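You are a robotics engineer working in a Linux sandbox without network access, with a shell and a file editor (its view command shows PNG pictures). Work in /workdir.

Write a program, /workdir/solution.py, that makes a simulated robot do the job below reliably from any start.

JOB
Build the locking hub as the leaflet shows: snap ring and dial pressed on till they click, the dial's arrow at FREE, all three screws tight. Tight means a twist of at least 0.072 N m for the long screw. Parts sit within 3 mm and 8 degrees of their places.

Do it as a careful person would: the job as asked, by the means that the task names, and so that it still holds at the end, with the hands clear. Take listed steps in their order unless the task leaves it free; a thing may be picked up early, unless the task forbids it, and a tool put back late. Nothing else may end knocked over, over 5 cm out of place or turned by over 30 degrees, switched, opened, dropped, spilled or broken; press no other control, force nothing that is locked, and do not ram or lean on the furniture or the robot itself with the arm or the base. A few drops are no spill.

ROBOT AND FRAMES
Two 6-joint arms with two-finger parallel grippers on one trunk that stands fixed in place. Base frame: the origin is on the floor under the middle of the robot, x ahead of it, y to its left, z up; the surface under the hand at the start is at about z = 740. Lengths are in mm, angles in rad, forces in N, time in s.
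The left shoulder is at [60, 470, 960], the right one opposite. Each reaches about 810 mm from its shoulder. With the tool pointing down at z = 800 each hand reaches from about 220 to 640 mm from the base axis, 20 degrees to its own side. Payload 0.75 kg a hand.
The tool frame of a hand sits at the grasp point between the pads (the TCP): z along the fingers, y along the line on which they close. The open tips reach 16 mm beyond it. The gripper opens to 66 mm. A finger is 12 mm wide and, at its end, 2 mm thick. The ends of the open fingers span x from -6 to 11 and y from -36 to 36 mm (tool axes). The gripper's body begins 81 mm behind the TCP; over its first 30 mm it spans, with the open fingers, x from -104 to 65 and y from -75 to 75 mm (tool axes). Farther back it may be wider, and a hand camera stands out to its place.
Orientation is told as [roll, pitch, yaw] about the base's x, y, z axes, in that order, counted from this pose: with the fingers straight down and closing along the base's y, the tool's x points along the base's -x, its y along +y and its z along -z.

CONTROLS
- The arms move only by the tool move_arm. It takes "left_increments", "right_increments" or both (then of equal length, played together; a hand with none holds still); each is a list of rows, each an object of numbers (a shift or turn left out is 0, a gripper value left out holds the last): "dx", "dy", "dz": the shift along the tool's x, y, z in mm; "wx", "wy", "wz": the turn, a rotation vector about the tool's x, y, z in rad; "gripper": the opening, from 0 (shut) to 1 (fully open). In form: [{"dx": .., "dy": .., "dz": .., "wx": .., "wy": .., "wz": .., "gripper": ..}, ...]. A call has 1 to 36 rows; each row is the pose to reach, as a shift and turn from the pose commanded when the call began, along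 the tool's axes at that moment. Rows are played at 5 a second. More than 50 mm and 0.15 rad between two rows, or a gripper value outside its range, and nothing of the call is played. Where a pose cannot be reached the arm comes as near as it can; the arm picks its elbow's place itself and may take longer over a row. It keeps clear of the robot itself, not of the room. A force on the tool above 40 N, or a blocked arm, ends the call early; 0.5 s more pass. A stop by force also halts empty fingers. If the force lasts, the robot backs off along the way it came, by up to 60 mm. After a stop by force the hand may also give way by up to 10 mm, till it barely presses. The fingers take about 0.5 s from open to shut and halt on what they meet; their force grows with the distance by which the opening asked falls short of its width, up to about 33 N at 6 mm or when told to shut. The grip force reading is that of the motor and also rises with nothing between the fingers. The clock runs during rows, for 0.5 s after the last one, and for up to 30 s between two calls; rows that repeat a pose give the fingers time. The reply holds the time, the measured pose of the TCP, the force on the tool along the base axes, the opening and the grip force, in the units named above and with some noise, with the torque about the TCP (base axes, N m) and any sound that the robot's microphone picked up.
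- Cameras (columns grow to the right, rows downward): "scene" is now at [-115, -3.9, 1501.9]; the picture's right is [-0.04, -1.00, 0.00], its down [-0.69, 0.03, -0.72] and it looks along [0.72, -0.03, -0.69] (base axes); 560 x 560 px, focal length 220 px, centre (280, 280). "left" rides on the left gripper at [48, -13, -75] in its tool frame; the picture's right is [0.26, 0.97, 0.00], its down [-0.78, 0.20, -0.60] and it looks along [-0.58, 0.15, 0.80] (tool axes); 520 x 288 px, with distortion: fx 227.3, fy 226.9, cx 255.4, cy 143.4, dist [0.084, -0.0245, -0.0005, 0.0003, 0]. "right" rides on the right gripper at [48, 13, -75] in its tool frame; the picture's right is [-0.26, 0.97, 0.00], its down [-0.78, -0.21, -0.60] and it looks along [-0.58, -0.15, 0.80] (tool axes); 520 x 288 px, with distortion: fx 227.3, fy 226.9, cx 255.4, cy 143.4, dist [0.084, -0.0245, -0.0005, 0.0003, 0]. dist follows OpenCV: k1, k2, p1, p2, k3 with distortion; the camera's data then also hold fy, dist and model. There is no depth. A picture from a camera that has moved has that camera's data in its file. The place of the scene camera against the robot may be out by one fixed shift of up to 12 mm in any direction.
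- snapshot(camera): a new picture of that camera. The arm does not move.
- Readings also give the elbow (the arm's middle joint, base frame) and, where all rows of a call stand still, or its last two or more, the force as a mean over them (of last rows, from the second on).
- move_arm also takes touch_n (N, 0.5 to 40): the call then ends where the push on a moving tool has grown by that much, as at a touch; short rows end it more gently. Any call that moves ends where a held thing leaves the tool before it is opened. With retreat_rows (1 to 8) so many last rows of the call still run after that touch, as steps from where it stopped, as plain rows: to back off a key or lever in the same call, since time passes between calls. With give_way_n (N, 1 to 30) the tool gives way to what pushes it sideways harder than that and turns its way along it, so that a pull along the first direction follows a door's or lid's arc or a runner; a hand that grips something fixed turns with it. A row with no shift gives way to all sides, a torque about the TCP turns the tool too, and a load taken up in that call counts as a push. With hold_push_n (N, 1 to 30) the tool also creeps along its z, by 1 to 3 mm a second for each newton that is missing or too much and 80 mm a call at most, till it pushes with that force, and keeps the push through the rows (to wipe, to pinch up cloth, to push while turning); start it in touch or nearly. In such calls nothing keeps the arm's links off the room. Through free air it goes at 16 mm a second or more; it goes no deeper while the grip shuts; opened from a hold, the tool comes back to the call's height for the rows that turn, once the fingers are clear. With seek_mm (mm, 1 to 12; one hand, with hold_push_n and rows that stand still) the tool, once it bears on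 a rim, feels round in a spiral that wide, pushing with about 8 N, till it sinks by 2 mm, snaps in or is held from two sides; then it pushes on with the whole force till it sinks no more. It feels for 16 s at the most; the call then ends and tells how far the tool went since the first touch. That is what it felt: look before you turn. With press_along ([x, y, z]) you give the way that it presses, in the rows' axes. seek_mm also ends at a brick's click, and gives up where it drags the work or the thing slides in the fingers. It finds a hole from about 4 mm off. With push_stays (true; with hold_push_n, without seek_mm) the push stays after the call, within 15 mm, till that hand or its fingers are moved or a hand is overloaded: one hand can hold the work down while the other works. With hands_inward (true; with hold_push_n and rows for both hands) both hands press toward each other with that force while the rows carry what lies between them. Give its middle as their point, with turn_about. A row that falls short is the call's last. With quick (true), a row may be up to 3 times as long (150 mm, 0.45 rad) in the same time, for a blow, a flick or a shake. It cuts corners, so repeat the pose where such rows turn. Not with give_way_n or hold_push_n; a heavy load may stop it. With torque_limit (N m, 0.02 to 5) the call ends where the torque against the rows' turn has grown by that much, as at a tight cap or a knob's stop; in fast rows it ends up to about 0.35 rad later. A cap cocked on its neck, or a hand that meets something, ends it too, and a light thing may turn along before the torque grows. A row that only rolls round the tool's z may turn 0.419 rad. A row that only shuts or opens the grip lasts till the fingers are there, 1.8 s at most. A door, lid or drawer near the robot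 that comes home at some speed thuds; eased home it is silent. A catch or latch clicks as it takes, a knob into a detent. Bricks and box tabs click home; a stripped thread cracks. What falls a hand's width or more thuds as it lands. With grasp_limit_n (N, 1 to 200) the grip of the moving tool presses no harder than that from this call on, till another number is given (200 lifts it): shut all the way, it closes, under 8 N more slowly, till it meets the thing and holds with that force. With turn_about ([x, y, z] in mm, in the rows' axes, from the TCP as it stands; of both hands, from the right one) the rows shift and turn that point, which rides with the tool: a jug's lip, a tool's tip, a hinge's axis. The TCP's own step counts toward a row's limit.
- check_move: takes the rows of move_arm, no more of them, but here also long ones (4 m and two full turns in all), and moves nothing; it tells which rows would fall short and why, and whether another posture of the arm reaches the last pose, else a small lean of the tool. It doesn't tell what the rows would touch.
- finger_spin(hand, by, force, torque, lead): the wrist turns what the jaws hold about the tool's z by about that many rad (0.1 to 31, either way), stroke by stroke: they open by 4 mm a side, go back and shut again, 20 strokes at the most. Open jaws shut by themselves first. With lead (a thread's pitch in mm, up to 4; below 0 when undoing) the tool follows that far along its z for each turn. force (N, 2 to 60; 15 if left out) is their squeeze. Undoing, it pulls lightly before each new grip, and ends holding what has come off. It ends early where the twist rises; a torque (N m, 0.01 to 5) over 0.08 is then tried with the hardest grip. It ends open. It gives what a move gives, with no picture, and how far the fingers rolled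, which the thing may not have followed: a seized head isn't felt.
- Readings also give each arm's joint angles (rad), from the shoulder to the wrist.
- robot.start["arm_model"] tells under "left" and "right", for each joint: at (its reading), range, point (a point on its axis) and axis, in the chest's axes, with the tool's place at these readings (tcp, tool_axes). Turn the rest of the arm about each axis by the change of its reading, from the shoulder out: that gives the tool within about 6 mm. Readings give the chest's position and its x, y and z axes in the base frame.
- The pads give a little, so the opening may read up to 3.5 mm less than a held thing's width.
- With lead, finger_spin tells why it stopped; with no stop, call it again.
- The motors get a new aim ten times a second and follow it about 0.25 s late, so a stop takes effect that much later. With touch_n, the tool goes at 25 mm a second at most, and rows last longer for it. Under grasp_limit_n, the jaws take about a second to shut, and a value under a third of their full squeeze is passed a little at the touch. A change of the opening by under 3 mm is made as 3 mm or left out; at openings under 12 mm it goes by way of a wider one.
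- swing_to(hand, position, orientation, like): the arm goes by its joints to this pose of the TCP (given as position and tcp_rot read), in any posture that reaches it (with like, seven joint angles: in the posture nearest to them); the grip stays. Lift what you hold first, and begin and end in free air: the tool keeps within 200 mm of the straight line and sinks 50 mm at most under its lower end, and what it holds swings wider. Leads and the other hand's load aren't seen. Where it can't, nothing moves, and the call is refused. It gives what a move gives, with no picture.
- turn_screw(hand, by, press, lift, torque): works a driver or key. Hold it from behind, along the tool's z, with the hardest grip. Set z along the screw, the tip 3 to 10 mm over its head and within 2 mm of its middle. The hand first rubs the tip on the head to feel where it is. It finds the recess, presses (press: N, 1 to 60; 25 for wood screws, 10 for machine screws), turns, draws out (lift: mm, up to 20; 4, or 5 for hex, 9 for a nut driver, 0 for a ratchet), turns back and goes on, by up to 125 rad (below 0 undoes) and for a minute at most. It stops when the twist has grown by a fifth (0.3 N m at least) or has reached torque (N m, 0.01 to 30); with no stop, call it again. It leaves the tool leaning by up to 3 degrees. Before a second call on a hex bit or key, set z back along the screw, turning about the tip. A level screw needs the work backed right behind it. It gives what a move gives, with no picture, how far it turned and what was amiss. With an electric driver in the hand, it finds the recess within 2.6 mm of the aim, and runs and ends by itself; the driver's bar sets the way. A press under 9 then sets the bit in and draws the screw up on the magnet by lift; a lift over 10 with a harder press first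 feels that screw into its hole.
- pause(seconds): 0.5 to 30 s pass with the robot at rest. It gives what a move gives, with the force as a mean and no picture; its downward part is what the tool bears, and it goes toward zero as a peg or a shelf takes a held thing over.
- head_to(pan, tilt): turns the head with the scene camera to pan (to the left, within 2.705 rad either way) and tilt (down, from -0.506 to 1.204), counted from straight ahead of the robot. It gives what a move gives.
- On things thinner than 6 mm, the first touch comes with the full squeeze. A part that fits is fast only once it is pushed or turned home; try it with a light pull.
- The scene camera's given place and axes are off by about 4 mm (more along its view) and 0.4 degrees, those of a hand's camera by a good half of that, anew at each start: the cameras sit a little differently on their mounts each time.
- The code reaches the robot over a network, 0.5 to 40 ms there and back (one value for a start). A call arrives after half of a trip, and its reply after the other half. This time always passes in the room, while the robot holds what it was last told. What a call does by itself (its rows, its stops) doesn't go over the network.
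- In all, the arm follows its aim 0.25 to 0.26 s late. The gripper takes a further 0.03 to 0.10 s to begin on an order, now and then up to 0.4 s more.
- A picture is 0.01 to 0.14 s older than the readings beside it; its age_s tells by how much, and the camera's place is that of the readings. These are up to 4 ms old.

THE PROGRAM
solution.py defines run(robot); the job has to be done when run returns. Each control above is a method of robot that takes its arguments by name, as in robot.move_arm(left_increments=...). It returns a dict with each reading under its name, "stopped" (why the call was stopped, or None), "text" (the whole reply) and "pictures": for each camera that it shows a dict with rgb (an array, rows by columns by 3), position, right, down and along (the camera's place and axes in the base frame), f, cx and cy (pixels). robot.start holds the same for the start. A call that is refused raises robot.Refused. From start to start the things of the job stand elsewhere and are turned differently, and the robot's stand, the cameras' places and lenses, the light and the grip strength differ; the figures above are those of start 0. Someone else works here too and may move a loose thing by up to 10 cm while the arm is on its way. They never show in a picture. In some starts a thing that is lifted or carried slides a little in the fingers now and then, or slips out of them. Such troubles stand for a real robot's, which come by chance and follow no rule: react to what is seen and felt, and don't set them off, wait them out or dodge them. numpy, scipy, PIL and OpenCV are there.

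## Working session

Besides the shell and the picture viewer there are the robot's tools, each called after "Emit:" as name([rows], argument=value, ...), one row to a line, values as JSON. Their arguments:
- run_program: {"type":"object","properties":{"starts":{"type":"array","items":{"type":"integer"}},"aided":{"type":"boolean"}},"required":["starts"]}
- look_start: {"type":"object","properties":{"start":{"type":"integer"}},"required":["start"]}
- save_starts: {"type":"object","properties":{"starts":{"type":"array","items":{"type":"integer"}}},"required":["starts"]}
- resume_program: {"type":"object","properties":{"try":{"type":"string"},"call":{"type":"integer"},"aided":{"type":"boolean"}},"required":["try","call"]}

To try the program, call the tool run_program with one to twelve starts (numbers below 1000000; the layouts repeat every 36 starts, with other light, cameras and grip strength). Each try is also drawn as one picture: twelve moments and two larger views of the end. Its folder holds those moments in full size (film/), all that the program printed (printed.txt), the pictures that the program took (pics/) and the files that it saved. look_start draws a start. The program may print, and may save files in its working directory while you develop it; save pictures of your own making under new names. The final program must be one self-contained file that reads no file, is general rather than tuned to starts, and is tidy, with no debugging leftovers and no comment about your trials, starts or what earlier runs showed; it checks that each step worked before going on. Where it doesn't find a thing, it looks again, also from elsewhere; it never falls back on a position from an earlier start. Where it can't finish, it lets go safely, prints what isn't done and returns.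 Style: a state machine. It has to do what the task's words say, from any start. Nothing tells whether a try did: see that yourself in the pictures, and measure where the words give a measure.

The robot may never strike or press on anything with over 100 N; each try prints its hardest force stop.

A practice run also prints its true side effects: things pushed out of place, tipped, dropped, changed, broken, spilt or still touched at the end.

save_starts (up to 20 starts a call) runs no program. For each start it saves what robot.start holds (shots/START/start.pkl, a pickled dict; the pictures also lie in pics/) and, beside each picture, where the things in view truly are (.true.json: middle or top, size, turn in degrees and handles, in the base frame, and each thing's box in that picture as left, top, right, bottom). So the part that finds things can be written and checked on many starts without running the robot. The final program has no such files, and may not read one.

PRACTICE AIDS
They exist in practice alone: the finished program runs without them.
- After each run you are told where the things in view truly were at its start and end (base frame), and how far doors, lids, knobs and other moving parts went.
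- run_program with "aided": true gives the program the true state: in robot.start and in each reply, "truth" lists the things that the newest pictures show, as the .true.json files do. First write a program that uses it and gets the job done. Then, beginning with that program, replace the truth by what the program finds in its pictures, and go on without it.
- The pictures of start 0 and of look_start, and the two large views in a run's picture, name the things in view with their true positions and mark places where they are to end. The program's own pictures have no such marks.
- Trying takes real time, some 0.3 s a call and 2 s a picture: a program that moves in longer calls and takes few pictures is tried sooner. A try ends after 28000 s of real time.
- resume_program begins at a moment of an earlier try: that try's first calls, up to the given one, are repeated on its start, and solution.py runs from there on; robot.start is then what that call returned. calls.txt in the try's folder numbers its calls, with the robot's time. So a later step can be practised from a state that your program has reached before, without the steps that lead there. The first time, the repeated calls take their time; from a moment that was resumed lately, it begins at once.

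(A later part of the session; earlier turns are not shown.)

```bash
cd /workdir; for r in runs/037_*; do echo $r; grep -c . $r/dbg.txt; grep "^PLAN\|TROUBLE\|inspect\|STOPPED" $r/dbg.txt | cut -c1-170; done
```

```text
runs/037_start0
116
PLAN dowel pin left worth 2.10 lean 0.60 heading -50 turn 0 None False
  inspect pics [18, 19] part [0.83 0.85] hub [0.77 0.68] off [-0.  -0.2  4.   1.3  1.9 -0. ] TRUE 522 -38 z763..789 yaw -5 tilt 1
  inspect pics [20, 21] part [0.9  0.69] hub [0.78 0.67] off [ 0.5 -0.5  0.5  1.   0.6  0. ] TRUE 522 -38 z759..785 yaw -5 tilt 1
PLAN dowel pin right worth 2.24 lean 0.35 heading 100 turn 0 None False
TROUBLE the dowel pin does not go in
runs/037_start2
49
PLAN dowel pin left worth 2.30 lean 0.00 heading 60 turn 0 None False
TROUBLE the fingers missed the dowel pin
PLAN dowel pin left worth 1.94 lean 0.00 heading -160 turn 0 None False
  [53] STOPPED: stopped in row 8 (left hand): the force on the tool passed its limit at 50 N (the readings are from after the stop); the commanded pose is now the mea
TROUBLE the hand met something on its way down
PLAN dowel pin left worth 2.17 lean 0.00 heading -160 turn 0 None False
TROUBLE the dowel pin is not where it was
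PLAN dowel pin left worth 2.17 lean 0.00 heading -160 turn 0 None False
TROUBLE the dowel pin is not where it was
PLAN dowel pin left worth 2.17 lean 0.00 heading -160 turn 0 None False
TROUBLE the dowel pin is not where it was
runs/037_start3
293
PLAN dowel pin left worth 2.18 lean 0.48 heading -60 turn 0 None False
  inspect pics [18, 19] part [0.9  0.77] hub [0.78 0.79] off [ 0.1 -0.2  2.3  1.2  0.7  0. ] TRUE 522 11 z759..786 yaw 0 tilt 4
  inspect pics [20, 21] part [0.92 0.79] hub [0.81 0.78] off [ 0.5 -0.1  2.2  0.9  0.4  0. ] TRUE 522 11 z759..786 yaw 0 tilt 6
PLAN dowel pin right worth 2.16 lean 0.48 heading 80 turn 0 None False
  inspect pics [30, 31] part [0.86 0.85] hub [0.79 0.78] off [ 0.4 -0.3  2.4 -0.7  0.8  0. ] TRUE 522 -41 z760..786 yaw 1 tilt 2
  inspect pics [32, 33] part [0.87 0.9 ] hub [0.78 0.8 ] off [ 0.2 -0.1  1.4  2.1  2.1  0. ] TRUE 522 -42 z759..786 yaw 1 tilt 5
PLAN bronze thrust washer left worth 2.16 lean 0.42 heading -70 turn 20 None False
  inspect pics [42, 43] part [0.95 0.93] hub [0.88 0.79] off [-0.1 -0.1  1.1 -0.2  0.7  0. ] TRUE 495 -15 z770..774 yaw 20 tilt 0
PLAN drive gear left worth 2.10 lean 0.42 heading -50 turn 0 None False
  inspect pics [52, 53] part [0.73 0.59] hub [0.89 0.78] off [ 0.1  0.3  0.7 -1.   0.   0.5] TRUE 495 -15 z774..794 yaw 1 tilt 0
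PLAN snap ring left worth 2.18 lean 0.48 heading -70 turn 0 None False
  inspect pics [62, 63] part [0.8  0.51] hub [0.91 0.8 ] off [-0.1  0.   1.5  0.9 -1.2  0. ] TRUE 495 -15 z796..802 yaw 1 tilt 0
  inspect pics [64, 65] part [0.84 0.51] hub [0.88 0.81] off [ 0.4 -0.1  0.8  1.4 -2.7 -0. ] TRUE 495 -15 z795..801 yaw 0 tilt 0
PLAN return spring right worth 2.24 lean 0.35 heading 30 turn 0 None False
TROUBLE the return spring is not where it was
PLAN return spring right worth 2.24 lean 0.35 heading -10 turn 40 None False
  inspect pics [75, 76] part [0.94 0.76] hub [0.91 0.77] off [-0.2  0.6  0.6  0.2  0.4  0. ] TRUE 494 -14 z770..796 yaw 40 tilt 0
PLAN hub body right worth 2.26 lean 0.28 heading 70 turn 0 None False
  inspect pics [87, 88] part [0.89 0.59] hub [0.82 0.74] off [ 0.4 -0.9  0.8 -0.4 -0.  -0.3] TRUE 495 -16 z770..804 yaw 0 tilt 0
PLAN clutch ring right worth 2.11 lean 0.35 heading 40 turn 0 None False
  inspect pics [97, 98] part [0.73 0.72] hub [0.79 0.73 0.82 0.68] off [-0.8 -0.8 -0.3 -2.  -2.  -2.6] TRUE 495 -16 z796..810 yaw 1 tilt 0
PLAN nylon cam right worth 2.24 lean 0.35 heading 40 turn 0 None False
  inspect pics [107, 108] part [0.59 0.82] hub [0.87 0.77 0.83 0.71 0.46 0.58] off [ 0.6  1.2  3.  -1.4 -0.5  0. ] TRUE 496 -14 z805..831 yaw -1 tilt 0
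PLAN hub cover left worth -9.00 lean 0.00 heading 0 turn 0 None False
TROUBLE no hand can take the hub cover
PLAN hub cover left worth -9.00 lean 0.00 heading 0 turn 0 None False
TROUBLE no hand can take the hub cover
PLAN hub cover left worth -9.00 lean 0.00 heading 0 turn 0 None False
TROUBLE no hand can take the hub cover
PLAN hub cover left worth -9.00 lean 0.00 heading 0 turn 0 None False
TROUBLE no hand can take the hub cover
runs/037_start4
153
PLAN dowel pin left worth 2.18 lean 0.48 heading -60 turn 0 None False
  inspect pics [18, 19] part [0.79 0.82] hub [0.71 0.83] off [ 0.5  0.1  4.8  1.7  0.1 -0. ] TRUE 522 11 z762..789 yaw 1 tilt 2
  inspect pics [20, 21] part [0.9  0.81] hub [0.74 0.83] off [ 0.4  0.   0.7  0.2 -0.   0. ] TRUE 522 12 z759..785 yaw 1 tilt 2
PLAN dowel pin left worth 1.79 lean 0.60 heading -80 turn 30 None False
  inspect pics [30, 31] part [0.95 0.21] hub [0.66 0.79] off [ 0.8 -0.   7.5 -1.3  0.4 -0. ] TRUE 517 -35 z770..796 yaw 40 tilt 0
  inspect pics [32, 33] part [0.97 0.25] hub [0.63 0.8 ] off [ 1.  -0.5  7.3 -0.2  0.2  0. ] TRUE 517 -35 z770..796 yaw 40 tilt 0
PLAN hub body right worth 1.96 lean 0.20 heading -150 turn 0 [342. -90.] False
PLAN hub body right worth 2.26 lean 0.28 heading 30 turn 0 None False
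  inspect pics [46, 47] part [0.79 0.56] hub [0.87 0.69] off [ 0.2 -0.2  4.6 -4.5  0.8  0.8] TRUE 495 -14 z769..812 yaw 1 tilt 5
PLAN hub cover left worth -9.00 lean 0.00 heading 0 turn 0 None False
TROUBLE no hand can take the hub cover
PLAN hub cover left worth -9.00 lean 0.00 heading 0 turn 0 None False
TROUBLE no hand can take the hub cover
PLAN hub cover left worth -9.00 lean 0.00 heading 0 turn 0 None False
TROUBLE no hand can take the hub cover
PLAN hub cover left worth -9.00 lean 0.00 heading 0 turn 0 None False
TROUBLE no hand can take the hub cover
PLAN hub cover left worth -9.00 lean 0.00 heading 0 turn 0 None False
TROUBLE no hand can take the hub cover
```

```bash
cd /workdir && f() { grep -v "calibrated\|  hub " $1/dbg.txt | sed -n "$2" | cut -c1-185; }; echo L0; f runs/037_start0 '/== c1/,$p' | head -50; echo L4; f runs/037_start4 '/== c1/,/== n1/p'; echo L2; f runs/037_start2 '/== c0/,$p' | head -16
```

```text
L0
== c1 call 79 t 125 real 134
PLAN dowel pin right worth 2.24 lean 0.35 heading 100 turn 0 None False
  first pic 22 score 0.72 [ 5.  -0.1 -0.2 -0.   0.1  0. ] TRUE 466 19 z740..766 yaw -59 tilt 0
  second pic 23 score [0.71 0.69] [-0.4 -0.9  0.9 -0.1 -0.2  0.7] [467.42  14.55 740.67]
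   approach 1 [-1.12  0.63  0.73]
  miss [0.16 0.   0.77]
  width 6.5 force 33.3
  hand pics [24] part [0.72] hub [] w 6.5 slid [-0.6  0.7 -0.5 -0.3  0.4  0. ]
== h1 call 92 t 148 real 154
  post left [ 64.55   0.6    0.75 225.  ]
  hand pics [26, 27] part [0.57 0.91] hub [0.75 0.82] w 6.5 slid [-0.2 -0.4 -0.   0.1  0.3  0. ]
    off [-1.   1.  10.1  0.7  0.  -0.2] cams [ 0.  -0.1 -0.2 -0.1 -0.2  0. ] [ 0.1 -0.1  0.1 -0.  -0.   0. ] TRUE 521 -91 z779..805 yaw -1 tilt 1
   approach 4 [ 0.86  0.04 -0.  ]
    stroke [ 0.19  0.31 -1.51]
    push 0 [ 0.61  0.88 -1.83] F [ 9. -0.  2.] w 6.5 
    push 3 [-0.17  0.59 -1.77] F [ 1.  1. -2.] w 6.5 
  hand pics [28, 29] part [0.71 0.98] hub [0.74 0.82] w 6.5 slid [-0.  -0.7  1.1  0.3  0.3  0. ]
    off [-0.4 -0.2 -0.8  0.3  0.1  0.1] cams [ 0.1  0.1 -0.2  0.  -0.1  0. ] [ 0.   0.3 -0.   0.   0.  -0. ] TRUE 522 -92 z768..794 yaw -2 tilt 1
   approach 4 [0.05 0.16 0.49]
    stroke [ 0.03  0.78 -0.57]
    push 0 [ 0.72  0.54 -0.71] F [ 6. -1.  5.] w 6.5 
    push 3 [ 0.54  0.58 -0.63] F [6. 0. 1.] w 6.5 
  hand pics [30, 31] part [0.56 0.95] hub [0.72 0.82] w 6.5 slid [-0.2 -0.2 -0.1 -0.6  0.2 -0. ]
    off [-0.3  0.6 -0.7 -0.3  0.2  0. ] cams [-0.1 -0.   0.   0.  -0.  -0. ] [-0.2 -0.  -0.   0.   0.   0. ] TRUE 522 -91 z768..794 yaw -3 tilt 1
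   approach 4 [ 0.34 -0.17 -0.39]
    stroke [-0.49 -0.   -0.71]
    push 0 [ 0.44  0.9  -1.07] F [ 7. -0.  4.] w 6.5 
    push 3 [ 0.25  1.03 -0.97] F [10. -0.  0.] w 6.5 
  hand pics [32, 33] part [0.6  0.99] hub [0.73 0.82] w 6.5 slid [ 0.1 -0.4  0.1 -1.3 -0.2  0. ]
    off [-0.1  0.5 -0.7 -1.  -0.5  0.1] cams [ 0.2 -0.   0.2  0.1  0.  -0.1] [-0.   0.2 -0.  -0.   0.   0. ] TRUE 522 -91 z768..794 yaw -4 tilt 2
   approach 0 [-0.35  0.2  -0.3 ]
    stroke [-0.14 -0.31 -0.62]
    push 0 [ 0.41  1.01 -1.05] F [ 8. -2.  3.] w 6.5 
    push 3 [ 0.11  1.06 -1.18] F [ 1. -0.  1.] w 6.5 
  hand pics [34, 35] part [0.6  0.96] hub [0.73 0.82] w 6.5 slid [ 0.2 -0.8  0.5 -1.2 -0.1  0. ]
    off [-0.2  0.3 -0.7 -1.1 -0.3 -0. ] cams [0.2 0.2 0.1 0.  0.  0. ] [-0.   0.1 -0.   0.   0.  -0. ] TRUE 522 -91 z767..794 yaw -6 tilt 3
   approach 0 [-0.13 -0.27 -0.08]
    stroke [ 0.47  0.3  -0.46]
    push 0 [ 0.77  0.45 -0.53] F [ 6. -1.  3.] w 6.5 
    push 3 [ 0.6   0.56 -0.45] F [ 2.  1. -1.] w 6.5 
  hand pics [36, 37] part [0.59 0.94] hub [0.71 0.81] w 6.5 slid [ 0.  -0.8 -0.3 -2.6 -0.3 -0. ]
    off [-0.1  0.1 -0.9 -2.7 -0.2 -0.1] cams [-0.2  0.1 -0.1  0.  -0.  -0. ] [ 0.  -0.3  0.2  0.   0.  -0. ] TRUE 522 -91 z768..794 yaw -6 tilt 3
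   approach 4 [-0.42 -0.36  0.15]
    stroke [ 0.41  0.62 -1.04]
    push 0 [ 0.65  0.8  -1.11] F [ 9. -1.  2.] w 6.5 
    push 3 [ 0.35  1.02 -1.04] F [ 2.  0. -2.] w 6.5 
  hand pics [38, 39] part [0.64 0.9 ] hub [0.7  0.82] w 6.5 slid [ 0.2 -1.   0.4 -2.3 -0.3  0. ]
    off [-0.2 -0.1 -0.8 -2.4 -0.3  0. ] cams [ 0.  -0.2 -0.1  0.1  0.   0. ] [ 0.   0.2 -0.1  0.   0.  -0. ] TRUE 522 -91 z768..794 yaw -6 tilt 2
   approach 1 [-0.52 -0.24  0.3 ]
    stroke [ 0.08 -0.01 -0.19]
L4
== c1 call 85 t 122 real 133
PLAN dowel pin left worth 1.79 lean 0.60 heading -80 turn 30 None False
  first pic 22 score 0.73 [-1.9 -8.8 -1.7  0.   0.1 -0. ] TRUE 522 220 z740..766 yaw 77 tilt 0
  second pic 23 score [0.76 0.04] [-0.3 -1.9 -1.4  0.   0.1  1.6] [531.88 215.41 736.9 ]
   approach 0 [ 0.18 -0.57 -0.08]
  miss [-0.8  -0.85  0.51]
  width 5.3 force 27.7
  hand pics [24] part [0.89] hub [] w 4.2 slid [ 0.6  3.7 -0.3  2.2 -1.   0. ]
== h1 call 96 t 140 real 149
  post right [ 67.12   0.6    0.75 225.  ]
  hand pics [26, 27] part [0.81 0.25] hub [0.71 0.81] w 4.2 slid [-0.4  1.9  1.2  2.2  0.9  0. ]
    off [-0.1  3.  11.7  2.7  1.  -0. ] cams [ 0.4 -0.1 -0.2 -0.1  0.   0. ] [ 0.2  0.1  0.2  0.  -0.   0. ] TRUE 516 -35 z785..812 yaw 41 tilt 5
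   approach 1 [ 0.3  -0.52 -0.25]
    stroke [ 0.78  0.43 -2.98]
    push 0 [ 2.32  0.51 -2.84] F [ 6. -0.  5.] w 4.1 
    push 3 [ 2.77  0.57 -2.92] F [10.  0.  7.] w 3.9 
  hand pics [28, 29] part [0.1  0.64] hub [0.62 0.81] w 3.9 slid [-0.4  1.9  0.6  2.1  0.5  0. ]
    off [ 0.4 -0.9 -2.7  1.5  0.4 -0. ] cams [-0.2 -0.3 -0.4 -0.1  0.1 -0.1] [-0.  -0.1 -0.1  0.  -0.   0. ] TRUE 518 -38 z770..796 yaw 41 tilt 4
    push 0 [ 3.19 -0.62 -3.14] F [13.  0.  0.] w 3.7 
    push 3 [ 0.85 -0.38 -3.04] F [11.  0. -0.] w 3.7 
    push 6 [-0.16  0.2  -3.24] F [12. -0.  3.] w 3.7 
    push 9 [-0.44  0.39 -3.22] F [8. 0. 5.] w 3.7 
    push 12 [-0.58  0.35 -2.93] F [10.  0.  8.] w 3.7 
== i1 call 114 t 164 real 183
  inspect pics [30, 31] part [0.95 0.21] hub [0.66 0.79] off [ 0.8 -0.   7.5 -1.3  0.4 -0. ] TRUE 517 -35 z770..796 yaw 40 tilt 0
== n1 call 120 t 169 real 190
L2
== c0 call 24 t 51 real 52
PLAN dowel pin left worth 2.30 lean 0.00 heading 60 turn 0 None False
  first pic 10 score 0.72 [  1.5 -13.    0.   -0.1   0.1   0. ] TRUE 393 91 z748..774 yaw 107 tilt 0
  second pic 11 score [0.72 0.08] [-0.5  0.4  1.4 -0.1  0.1  0. ] [404.72  95.7  749.39]
   approach 5 [-0.14  1.62  2.31]
  miss [  0.3  -10.16   6.42]
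  width 0.0 force 23.2
TROUBLE the fingers missed the dowel pin
{'name': 'dowel pin', 'centre': [338.0, 90.0, 744.0], 'size': [8.0, 8.0, 26.0], 'yaw': 5.0, 'tilt': 90, 'foot_top_z': [739.0, 749.0]}
PLAN dowel pin left worth 1.94 lean 0.00 heading -160 turn 0 None False
  first pic 12 score 0.65 [18.1  6.1  0.  -0.  -0.1 -0. ] TRUE 338 90 z739..749 yaw 95 tilt 90
  second pic 13 score [0.65 0.02] [ 0.1  0.5 -0.4 -0.  -0.  -0. ] [329.85 107.57 738.65]
  [53] STOPPED: stopped in row 8 (left hand): the force on the tool passed its limit at 50 N (the readings are from after the stop); the commanded pose is now the mea
TROUBLE the hand met something on its way down
{'name': 'dowel pin', 'centre': [340.0, 85.0, 744.0], 'size': [8.0, 8.0, 26.0], 'yaw': 1.0, 'tilt': 90, 'foot_top_z': [738.0, 749.0]}
PLAN dowel pin left worth 2.17 lean 0.00 heading -160 turn 0 None False
```

```bash
cd /workdir && wc -l src/*.py tmp/dev.py && cat b.sh d.sh
```

```text
  101 src/a_math.py
  105 src/b_kin.py
  176 src/c_arm.py
   88 src/d_camera.py
  274 src/d_fit.py
  104 src/e_shapes.py
  109 src/f_plan.py
  206 src/h_work.py
  254 src/k_job.py
  133 tmp/dev.py
 1550 total
#!/bin/bash
# dev build: ./b.sh tmp/xN.py
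cd /workdir; cat src/*.py tmp/dev.py "$@" > solution.py; python3 -m py_compile solution.py && echo built
#!/bin/bash
# last run's debug output
cd /workdir; cut -c1-${2:-250} $(ls -d runs/* | tail -${1:-1} | head -1)/dbg.txt
```

```bash
cd /workdir && cat src/a_math.py src/b_kin.py src/c_arm.py
```

```text
import cv2
import numpy as np
from scipy import ndimage
from scipy.optimize import least_squares
from scipy.spatial.transform import Rotation

UP = np.array([0.0, 0.0, 1.0])
TABLE = 740.0


# ---------------------------------------------------------------- geometry

def rot_x(a):
    c, s = np.cos(a), np.sin(a)
    return np.array([[1.0, 0, 0], [0, c, -s], [0, s, c]])


def rot_y(a):
    c, s = np.cos(a), np.sin(a)
    return np.array([[c, 0, s], [0, 1.0, 0], [-s, 0, c]])


def rot_z(a):
    c, s = np.cos(a), np.sin(a)
    return np.array([[c, -s, 0], [s, c, 0], [0, 0, 1.0]])


def rot_exp(w):
    return cv2.Rodrigues(np.asarray(w, float))[0]


def rot_log(R):
    return Rotation.from_matrix(R).as_rotvec()


def pose(p=(0, 0, 0), R=None):
    T = np.eye(4)
    T[:3, 3] = p
    if R is not None:
        T[:3, :3] = R
    return T


def inv(T):
    return pose(-T[:3, :3].T @ T[:3, 3], T[:3, :3].T)


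def apply(T, P):
    return np.asarray(P, float) @ T[:3, :3].T + T[:3, 3]


def shifted(T, d):
    T = T.copy()
    T[..., :3, 3] += d
    return T


def twist(x):
    """The small motion given by a shift and a rotation vector."""
    return pose(x[:3], rot_exp(x[3:]))


def untwist(T):
    return np.r_[T[:3, 3], rot_log(T[:3, :3])]


def adjoint(T):
    """Carries small motions from the axes of frame T into the axes that T is given in."""
    R = T[:3, :3]
    return np.block([[R, np.cross(T[:3, 3], R.T).T], [np.zeros((3, 3)), R]])


def wrap(a, period=2 * np.pi):
    return (a + period / 2) % period - period / 2


def unit(v):
    return v / np.maximum(np.linalg.norm(v, axis=-1, keepdims=True), 1e-9)


def norm(v):
    return float(np.linalg.norm(v))


def polar(r, angle, z=0.0):
    return np.array([r * np.cos(angle), r * np.sin(angle), z])


def yaw_of(T):
    return float(np.arctan2(T[1, 0] - T[0, 1], T[0, 0] + T[1, 1]))


def tilt_of(T):
    return float(np.arccos(np.clip(T[2, 2], -1, 1)))


def turn_between(a, b):
    """The shortest rotation that takes direction a to direction b."""
    axis = np.cross(a, b)
    return rot_exp(unit(axis) * np.arctan2(norm(axis), a @ b))



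# ---------------------------------------------------------------- kinematics

TOOL_DOWN = np.diag([-1.0, 1.0, -1.0])
UPPER_ARM = np.array([59.55, 0.0, 300.0])
FOREARM = 300.0
HAND = 199.75
FULL_STRETCH = 598.0
EASY_LOW = np.array([-2.9, -1.7, 0.2, -2.6, 0.2, -2.93])
EASY_HIGH = np.array([2.9, 1.19, 2.98, 2.6, 2.08, 2.93])
WRIST_SAG = 8e-3
STIFFNESS = np.array([60.0, 280.0, 270.0, 55.0, 110.0, 6.0])


def tool_axes(heading, lean):
    """Fingers pointing down and, by `lean`, forward along `heading`; they close on a level line."""
    return rot_z(heading) @ rot_y(-lean) @ TOOL_DOWN


class Chain:
    """The joints of one arm.

    `offsets` holds what the six readings and the shoulder's place are out by, and `trim` the small motion
    that is still to be added where the hand is at work.
    """

    def __init__(self, side):
        self.sign = 1.0 if side == "right" else -1.0
        self.shoulder = np.array([60.0, -470.0 * self.sign, 960.0])
        self.offsets, self.trim = np.zeros(9), np.eye(4)

    def nominal(self, q):
        A = rot_z(self.sign * q[0]) @ rot_y(q[1])
        elbow = self.shoulder + A @ UPPER_ARM
        A = A @ rot_y(q[2])
        wrist = elbow + FOREARM * A[:, 2]
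        A = A @ rot_z(self.sign * q[3]) @ rot_y(q[4]) @ rot_z(self.sign * q[5])
        return pose(wrist + HAND * A[:, 2], A)

    def solve(self, T):
        """The joints that give nominal poses, or the stretched arm that comes nearest to them."""
        x, y, z = np.moveaxis(T[..., :3, 3] - HAND * T[..., :3, 2] - self.shoulder, -1, 0)
        upper, bend, d = norm(UPPER_ARM), np.arctan2(UPPER_ARM[0], UPPER_ARM[2]), np.sqrt(x * x + y * y + z * z)
        lift = np.arccos(np.clip((upper ** 2 + d * d - FOREARM ** 2) / (2 * upper * d), -1, 1))
        q0, q1 = np.arctan2(y, x), np.arctan2(np.hypot(x, y), z) - lift - bend
        q2 = np.arccos(np.clip((d * d - upper ** 2 - FOREARM ** 2) / (2 * upper * FOREARM), -1, 1)) + bend
        c, s, cc, ss = np.cos(q0), np.sin(q0), np.cos(q1 + q2), np.sin(q1 + q2)
        forearm = np.array([[c * cc, s * cc, -ss], [-s, c, 0 * c], [c * ss, s * ss, cc]])
        M = np.einsum("ik...,...kj->ij...", forearm, T[..., :3, :3])
        return np.stack([self.sign * q0, q1, q2, self.sign * np.arctan2(M[1, 2], M[0, 2]),
                         np.arccos(np.clip(M[2, 2], -1, 1)), self.sign * np.arctan2(M[2, 1], -M[2, 0])], -1)

    def error(self, q):
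        """True joints less read joints: the offsets, and the wrist giving under the hand's weight."""
        A = rot_y(q[1] + q[2]) @ rot_z(self.sign * q[3])
        moment = np.cross(A @ [np.sin(q[4]), 0, np.cos(q[4])], -UP)
        sag = WRIST_SAG * np.array([0, 0, 0, self.sign * moment @ A[:, 2], moment @ A[:, 1], 0])
        return self.offsets[:6] + sag

    def true_pose(self, q):
        return self.trim @ shifted(self.nominal(q + self.error(q)), self.offsets[6:])

    def joints(self, T):
        """The joint readings at which the tool truly has this pose."""
        q = self.solve(shifted(inv(self.trim) @ T, -self.offsets[6:]))
        return q - self.error(q - self.offsets[:6])

    def strain(self, q, point, force, torque):
        """How far the motors' aims must lead the joints to bear on a point of the tool (N and N m, base axes)."""
        T, load = self.nominal(q), np.zeros(6)
        for joint, nudge in enumerate(1e-5 * np.eye(6)):
            S = self.nominal(q + nudge)
            load[joint] = (apply(S, point) - apply(T, point)) @ force / 1000 + rot_log(S[:3, :3] @ T[:3, :3].T) @ torque
        return load / 1e-5 / STIFFNESS

    def azimuth(self, point):
        return float(np.arctan2(point[1] - self.shoulder[1], point[0] - self.shoulder[0]))

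    def stretch(self, T):
        return np.linalg.norm(T[..., :3, 3] - HAND * T[..., :3, 2] - self.shoulder - self.offsets[6:], axis=-1)

    def slack(self, T):
        """How far poses lie within the arm's easy range, in mm; below zero they lie outside."""
        q, stretch = self.solve(shifted(T, -self.offsets[6:])) - self.offsets[:6], self.stretch(T)
        joints = np.minimum(q - EASY_LOW, EASY_HIGH - q).min(-1)
        return np.minimum(np.minimum(FULL_STRETCH - stretch, stretch - 190.0), 200.0 * joints)

    def raised(self, T, level):
        """A pose over T at this height at least, drawn toward the shoulder as far as the reach needs."""
        T = shifted(T, UP * max(level - T[2, 3], 0))
        inward = polar(-2.0, self.azimuth(T[:3, 3] - HAND * T[:3, 2]))
        while self.stretch(T) > FULL_STRETCH + 2.0:
            T = shifted(T, inward)
        return T

    def leant(self, T, point):
        """Pose T, tipped about a point of the tool as far as the reach needs."""
        centre = apply(T, point)
        R = rot_exp(polar(0.01, self.azimuth(centre) - np.pi / 2))
        for _ in range(30):
            if self.stretch(T) < FULL_STRETCH + 3.0:
                break
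            T = pose(centre + R @ (T[:3, 3] - centre), R @ T[:3, :3])
        return T


# ---------------------------------------------------------------- arms

OPENING = 66.0
ROW_KEYS = ("dx", "dy", "dz", "wx", "wy", "wz")
FRICTION = np.array([0.0022, 0.014, 0.006, 0.002, 0.003, 0.003])
REVERSAL = np.array([0.0008, 0.004, 0.002, 0.0015, 0.0015, 0.0015])
STICKING = np.array([0.004, 0.018, 0.015, 0.012, 0.015])
PINCH = np.array([3.0, 0.0, 14.0])


class Trouble(Exception):
    """A step did not work out."""


class Arm(Chain):
    """Drives one arm to true poses.

    Each joint trails its motor's aim by a band of friction, so the aim leads in the way that the joint is
    to go. What is left of the miss after a free move goes into `command`, the pose believed commanded.
    """

    def __init__(self, robot, side):
        super().__init__(side)
        self.robot, self.side = robot, side
        self.mount = nominal_mount(self.sign)
        self.way = np.zeros(6)
        self.held, self.partner = None, None
        self.read(robot.start)
        self.goal = self.q.copy()
        self.command = self.nominal(self.q)

    def read(self, reply):
        roll, pitch, yaw = reply[self.side + "_tcp_rot"]
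        self.q = self.solve(pose(reply[self.side + "_position"], rot_z(yaw) @ rot_y(pitch) @ rot_x(roll) @ TOOL_DOWN))
        self.tool = self.true_pose(self.q)
        self.width = float(reply[self.side + "_gripper_width"])
        self.force = np.array(reply[self.side + "_wrist_force"], float)
        self.reply = reply

    def play(self, aims, opening=None, **options):
        """Plays poses as rows; tells why they were stopped, if they were."""
        poses = [self.command]
        for T in aims:
            step = untwist(inv(poses[-1]) @ T)
            n = int(np.ceil(max(norm(step[:3]) / 47.0, norm(step[3:]) / 0.14, 1e-6)))
            poses += [poses[-1] @ twist(step * k / n) for k in range(1, n)] + [T]
        for first in range(1, len(poses), 36):
            chunk = poses[first:first + 36]
            rows = [dict(zip(ROW_KEYS, map(float, untwist(inv(self.command) @ T)))) for T in chunk]
            if opening is not None:
                rows[0]["gripper"] = float(np.clip(opening / OPENING, 0, 1))
            self.read(self.robot.move_arm(**{self.side + "_increments": rows}, **options))
            self.partner.read(self.reply)
            self.command = chunk[-1]
            if self.reply["stopped"]:
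                self.goal, self.command = self.q.copy(), self.nominal(self.q)
                return self.reply["stopped"]
        return None

    def follow(self, path, opening=None, free=True, **options):
        """Runs through a list of joint readings. `free` tells that the tool touches nothing at the end."""
        aims, last = [], self.q if free else self.goal
        for q in path:
            turning = np.where(np.sign(q - last) == self.way, True, abs(q - last) > REVERSAL)
            self.way, last = np.where(turning, np.sign(q - last), self.way), np.where(turning, q, last)
            aims.append(self.nominal(q + FRICTION * self.way))
        self.goal = path[-1]
        stopped = self.play(aims, opening, **options)
        if free and not stopped:
            here, wanted = self.nominal(self.q), self.nominal(self.goal)
            shift, turn = here[:3, 3] - wanted[:3, 3], rot_log(here[:3, :3] @ wanted[:3, :3].T)
            shift *= 0.5 + 0.5 * abs(shift) / (abs(shift) + 3.0)
            turn *= 0.4 + 0.5 * norm(turn) / (norm(turn) + 0.02)
            self.command = pose(self.command[:3, 3] + shift, rot_exp(turn) @ self.command[:3, :3])
        return stopped

    def line_path(self, start, end, speed):
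        """Joint readings along a straight line, `speed` mm apart at most."""
        shift, turn = end[:3, 3] - start[:3, 3], rot_log(start[:3, :3].T @ end[:3, :3])
        n = int(np.ceil(max(norm(shift), 300.0 * norm(turn)) / speed - 1e-6))
        return [self.joints(pose(start[:3, 3] + shift * k / n, start[:3, :3] @ rot_exp(turn * k / n)))
                for k in range(1, n + 1)]

    @staticmethod
    def joint_path(start, end, speed=42.0):
        """Joint readings from one posture to another, easing in and out."""
        n = int(np.ceil((abs(end - start) * [650, 650, 450, 300, 350, 300]).max() / speed)) + 2
        steps = np.cumsum(np.minimum(np.minimum(np.arange(1, n + 1), np.arange(n, 0, -1)), 3.0))
        return [start + (end - start) * s / steps[-1] for s in steps]

    def line(self, T, speed=20.0, opening=None, free=True, **options):
        path = self.line_path(self.tool if free else self.true_pose(self.goal), T, speed)
        return self.follow(path or [self.joints(T)], opening, free, **options)

    def miss(self, T, point):
        """By how much a point that rides on the tool is off the place where pose T would put it."""
        return apply(self.tool, point) - apply(T, point)

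    def lead_in(self, T, point, drop):
        """A move of the joints that ends at a pose, coming down with a slight turn so that none of them sticks."""
        centre, turns = apply(T, point), [rot_exp(0.03 * unit(np.array(v) - 1.0)) for v in np.ndindex(3, 3, 3)]
        starts = np.array([pose(centre + UP * drop + R @ (T[:3, 3] - centre), R @ T[:3, :3]) for R in turns])
        moves = self.joints(T) - np.array([self.joints(S) for S in starts])
        slip = np.minimum(abs(moves[:, :5]) / STICKING, 1.3)
        overreach = np.maximum(self.stretch(starts) - FULL_STRETCH - 3.0, 0)
        return moves[(slip.min(1) + 0.2 * slip.mean(1) - overreach).argmax()]

    def approach(self, T, point, within, short=3.0, drop=14.0):
        """Comes down toward a pose, again and again till a point of the tool stops close over its place.

        Gives the joint readings on this way as a function of the height over the pose.
        """
        q, move = self.joints(T), self.lead_in(T, point, drop)

        def way(height):
            return q - move * height / drop

        for k in range(6):
            if self.follow([way(1.1 * drop)] * 3 + [way(height) for height in np.linspace(drop, short, 6)[1:]]):
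                raise Trouble("the hand met something on its way down")
            miss = self.miss(self.true_pose(self.goal), point)
            if norm(miss[:2]) < within + 0.1 * k and abs(miss[2]) < 1.0 + 0.3 * k:
                break
        say('   approach', k, miss @ rot_z(self.azimuth(T[:3, 3])))
        return way

    def sink(self, T, point, until, most):
        """Goes down over a pose till a point of the tool is `until` over its place, or `most` N move it no farther."""
        height, push = self.miss(T, point)[2], 0.0
        while height > until and push <= most:
            if push:
                stopped = self.press(shifted(T, UP * (height - 1.0)), point, -UP * push, rows=2)
            else:
                stopped = self.line(shifted(T, UP * max(height - 6.0, until - 3.0)), 2.5, free=False)
            before, height = height, self.miss(T, point)[2]
            say('    push %.0f' % push, self.miss(T, point) @ rot_z(self.azimuth(T[:3, 3])), 'F', np.round(self.force @ rot_z(self.azimuth(T[:3, 3]))), 'w', self.width, extra(self.reply)[:80])
            if stopped:
                break
            push = max(push - 3.0, 0.0) if before - height > (0.7 if push else 2.5) else push + 3.0
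        return height

    def relax(self):
        """Takes the load off the tool where it stands."""
        self.press(self.tool, PINCH, [0, 0, 0], rows=2)

    def rise(self, by):
        if self.line(self.raised(self.tool, self.tool[2, 3] + by), 6.0):
            raise Trouble("the hand did not come up freely")

    def press(self, T, point, force, torque=(0, 0, 0), rows=1, **options):
        """Aims at a pose, and beyond it by as much as gives this load at a point of the tool and no other."""
        self.goal = self.joints(T)
        lead = FRICTION * self.way + self.strain(self.goal, point, np.array(force, float), np.array(torque, float))
        start, aim = self.solve(self.command), self.goal + lead
        return self.play([self.nominal(start + (aim - start) * k / rows) for k in range(1, rows + 1)], **options)

    def grip(self, opening, rows=3, **options):
        return self.play([self.command] * rows, opening, **options)

    def set_trim(self, trim):
        self.trim = trim
        self.tool = self.true_pose(self.q)

    def hulls(self):
        """The corners of the fingers' pieces, and of those of the hand behind them."""
        fingers = [points for hull in FINGER_HULLS for points in on_fingers(hull, self.width)]
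        return [apply(self.tool, points) for points in fingers + HAND_HULLS]

    def look(self, *others):
        """A picture from the hand's camera, with its own fingers and these other hands masked."""
        picture = Picture(self.robot.snapshot(camera=self.side)["pictures"][self.side], self.tool @ self.mount)
        for hull in self.hulls()[:-len(HAND_HULLS)] + [hull for other in others for hull in other.hulls()]:
            picture.cover(hull)
        return picture
```

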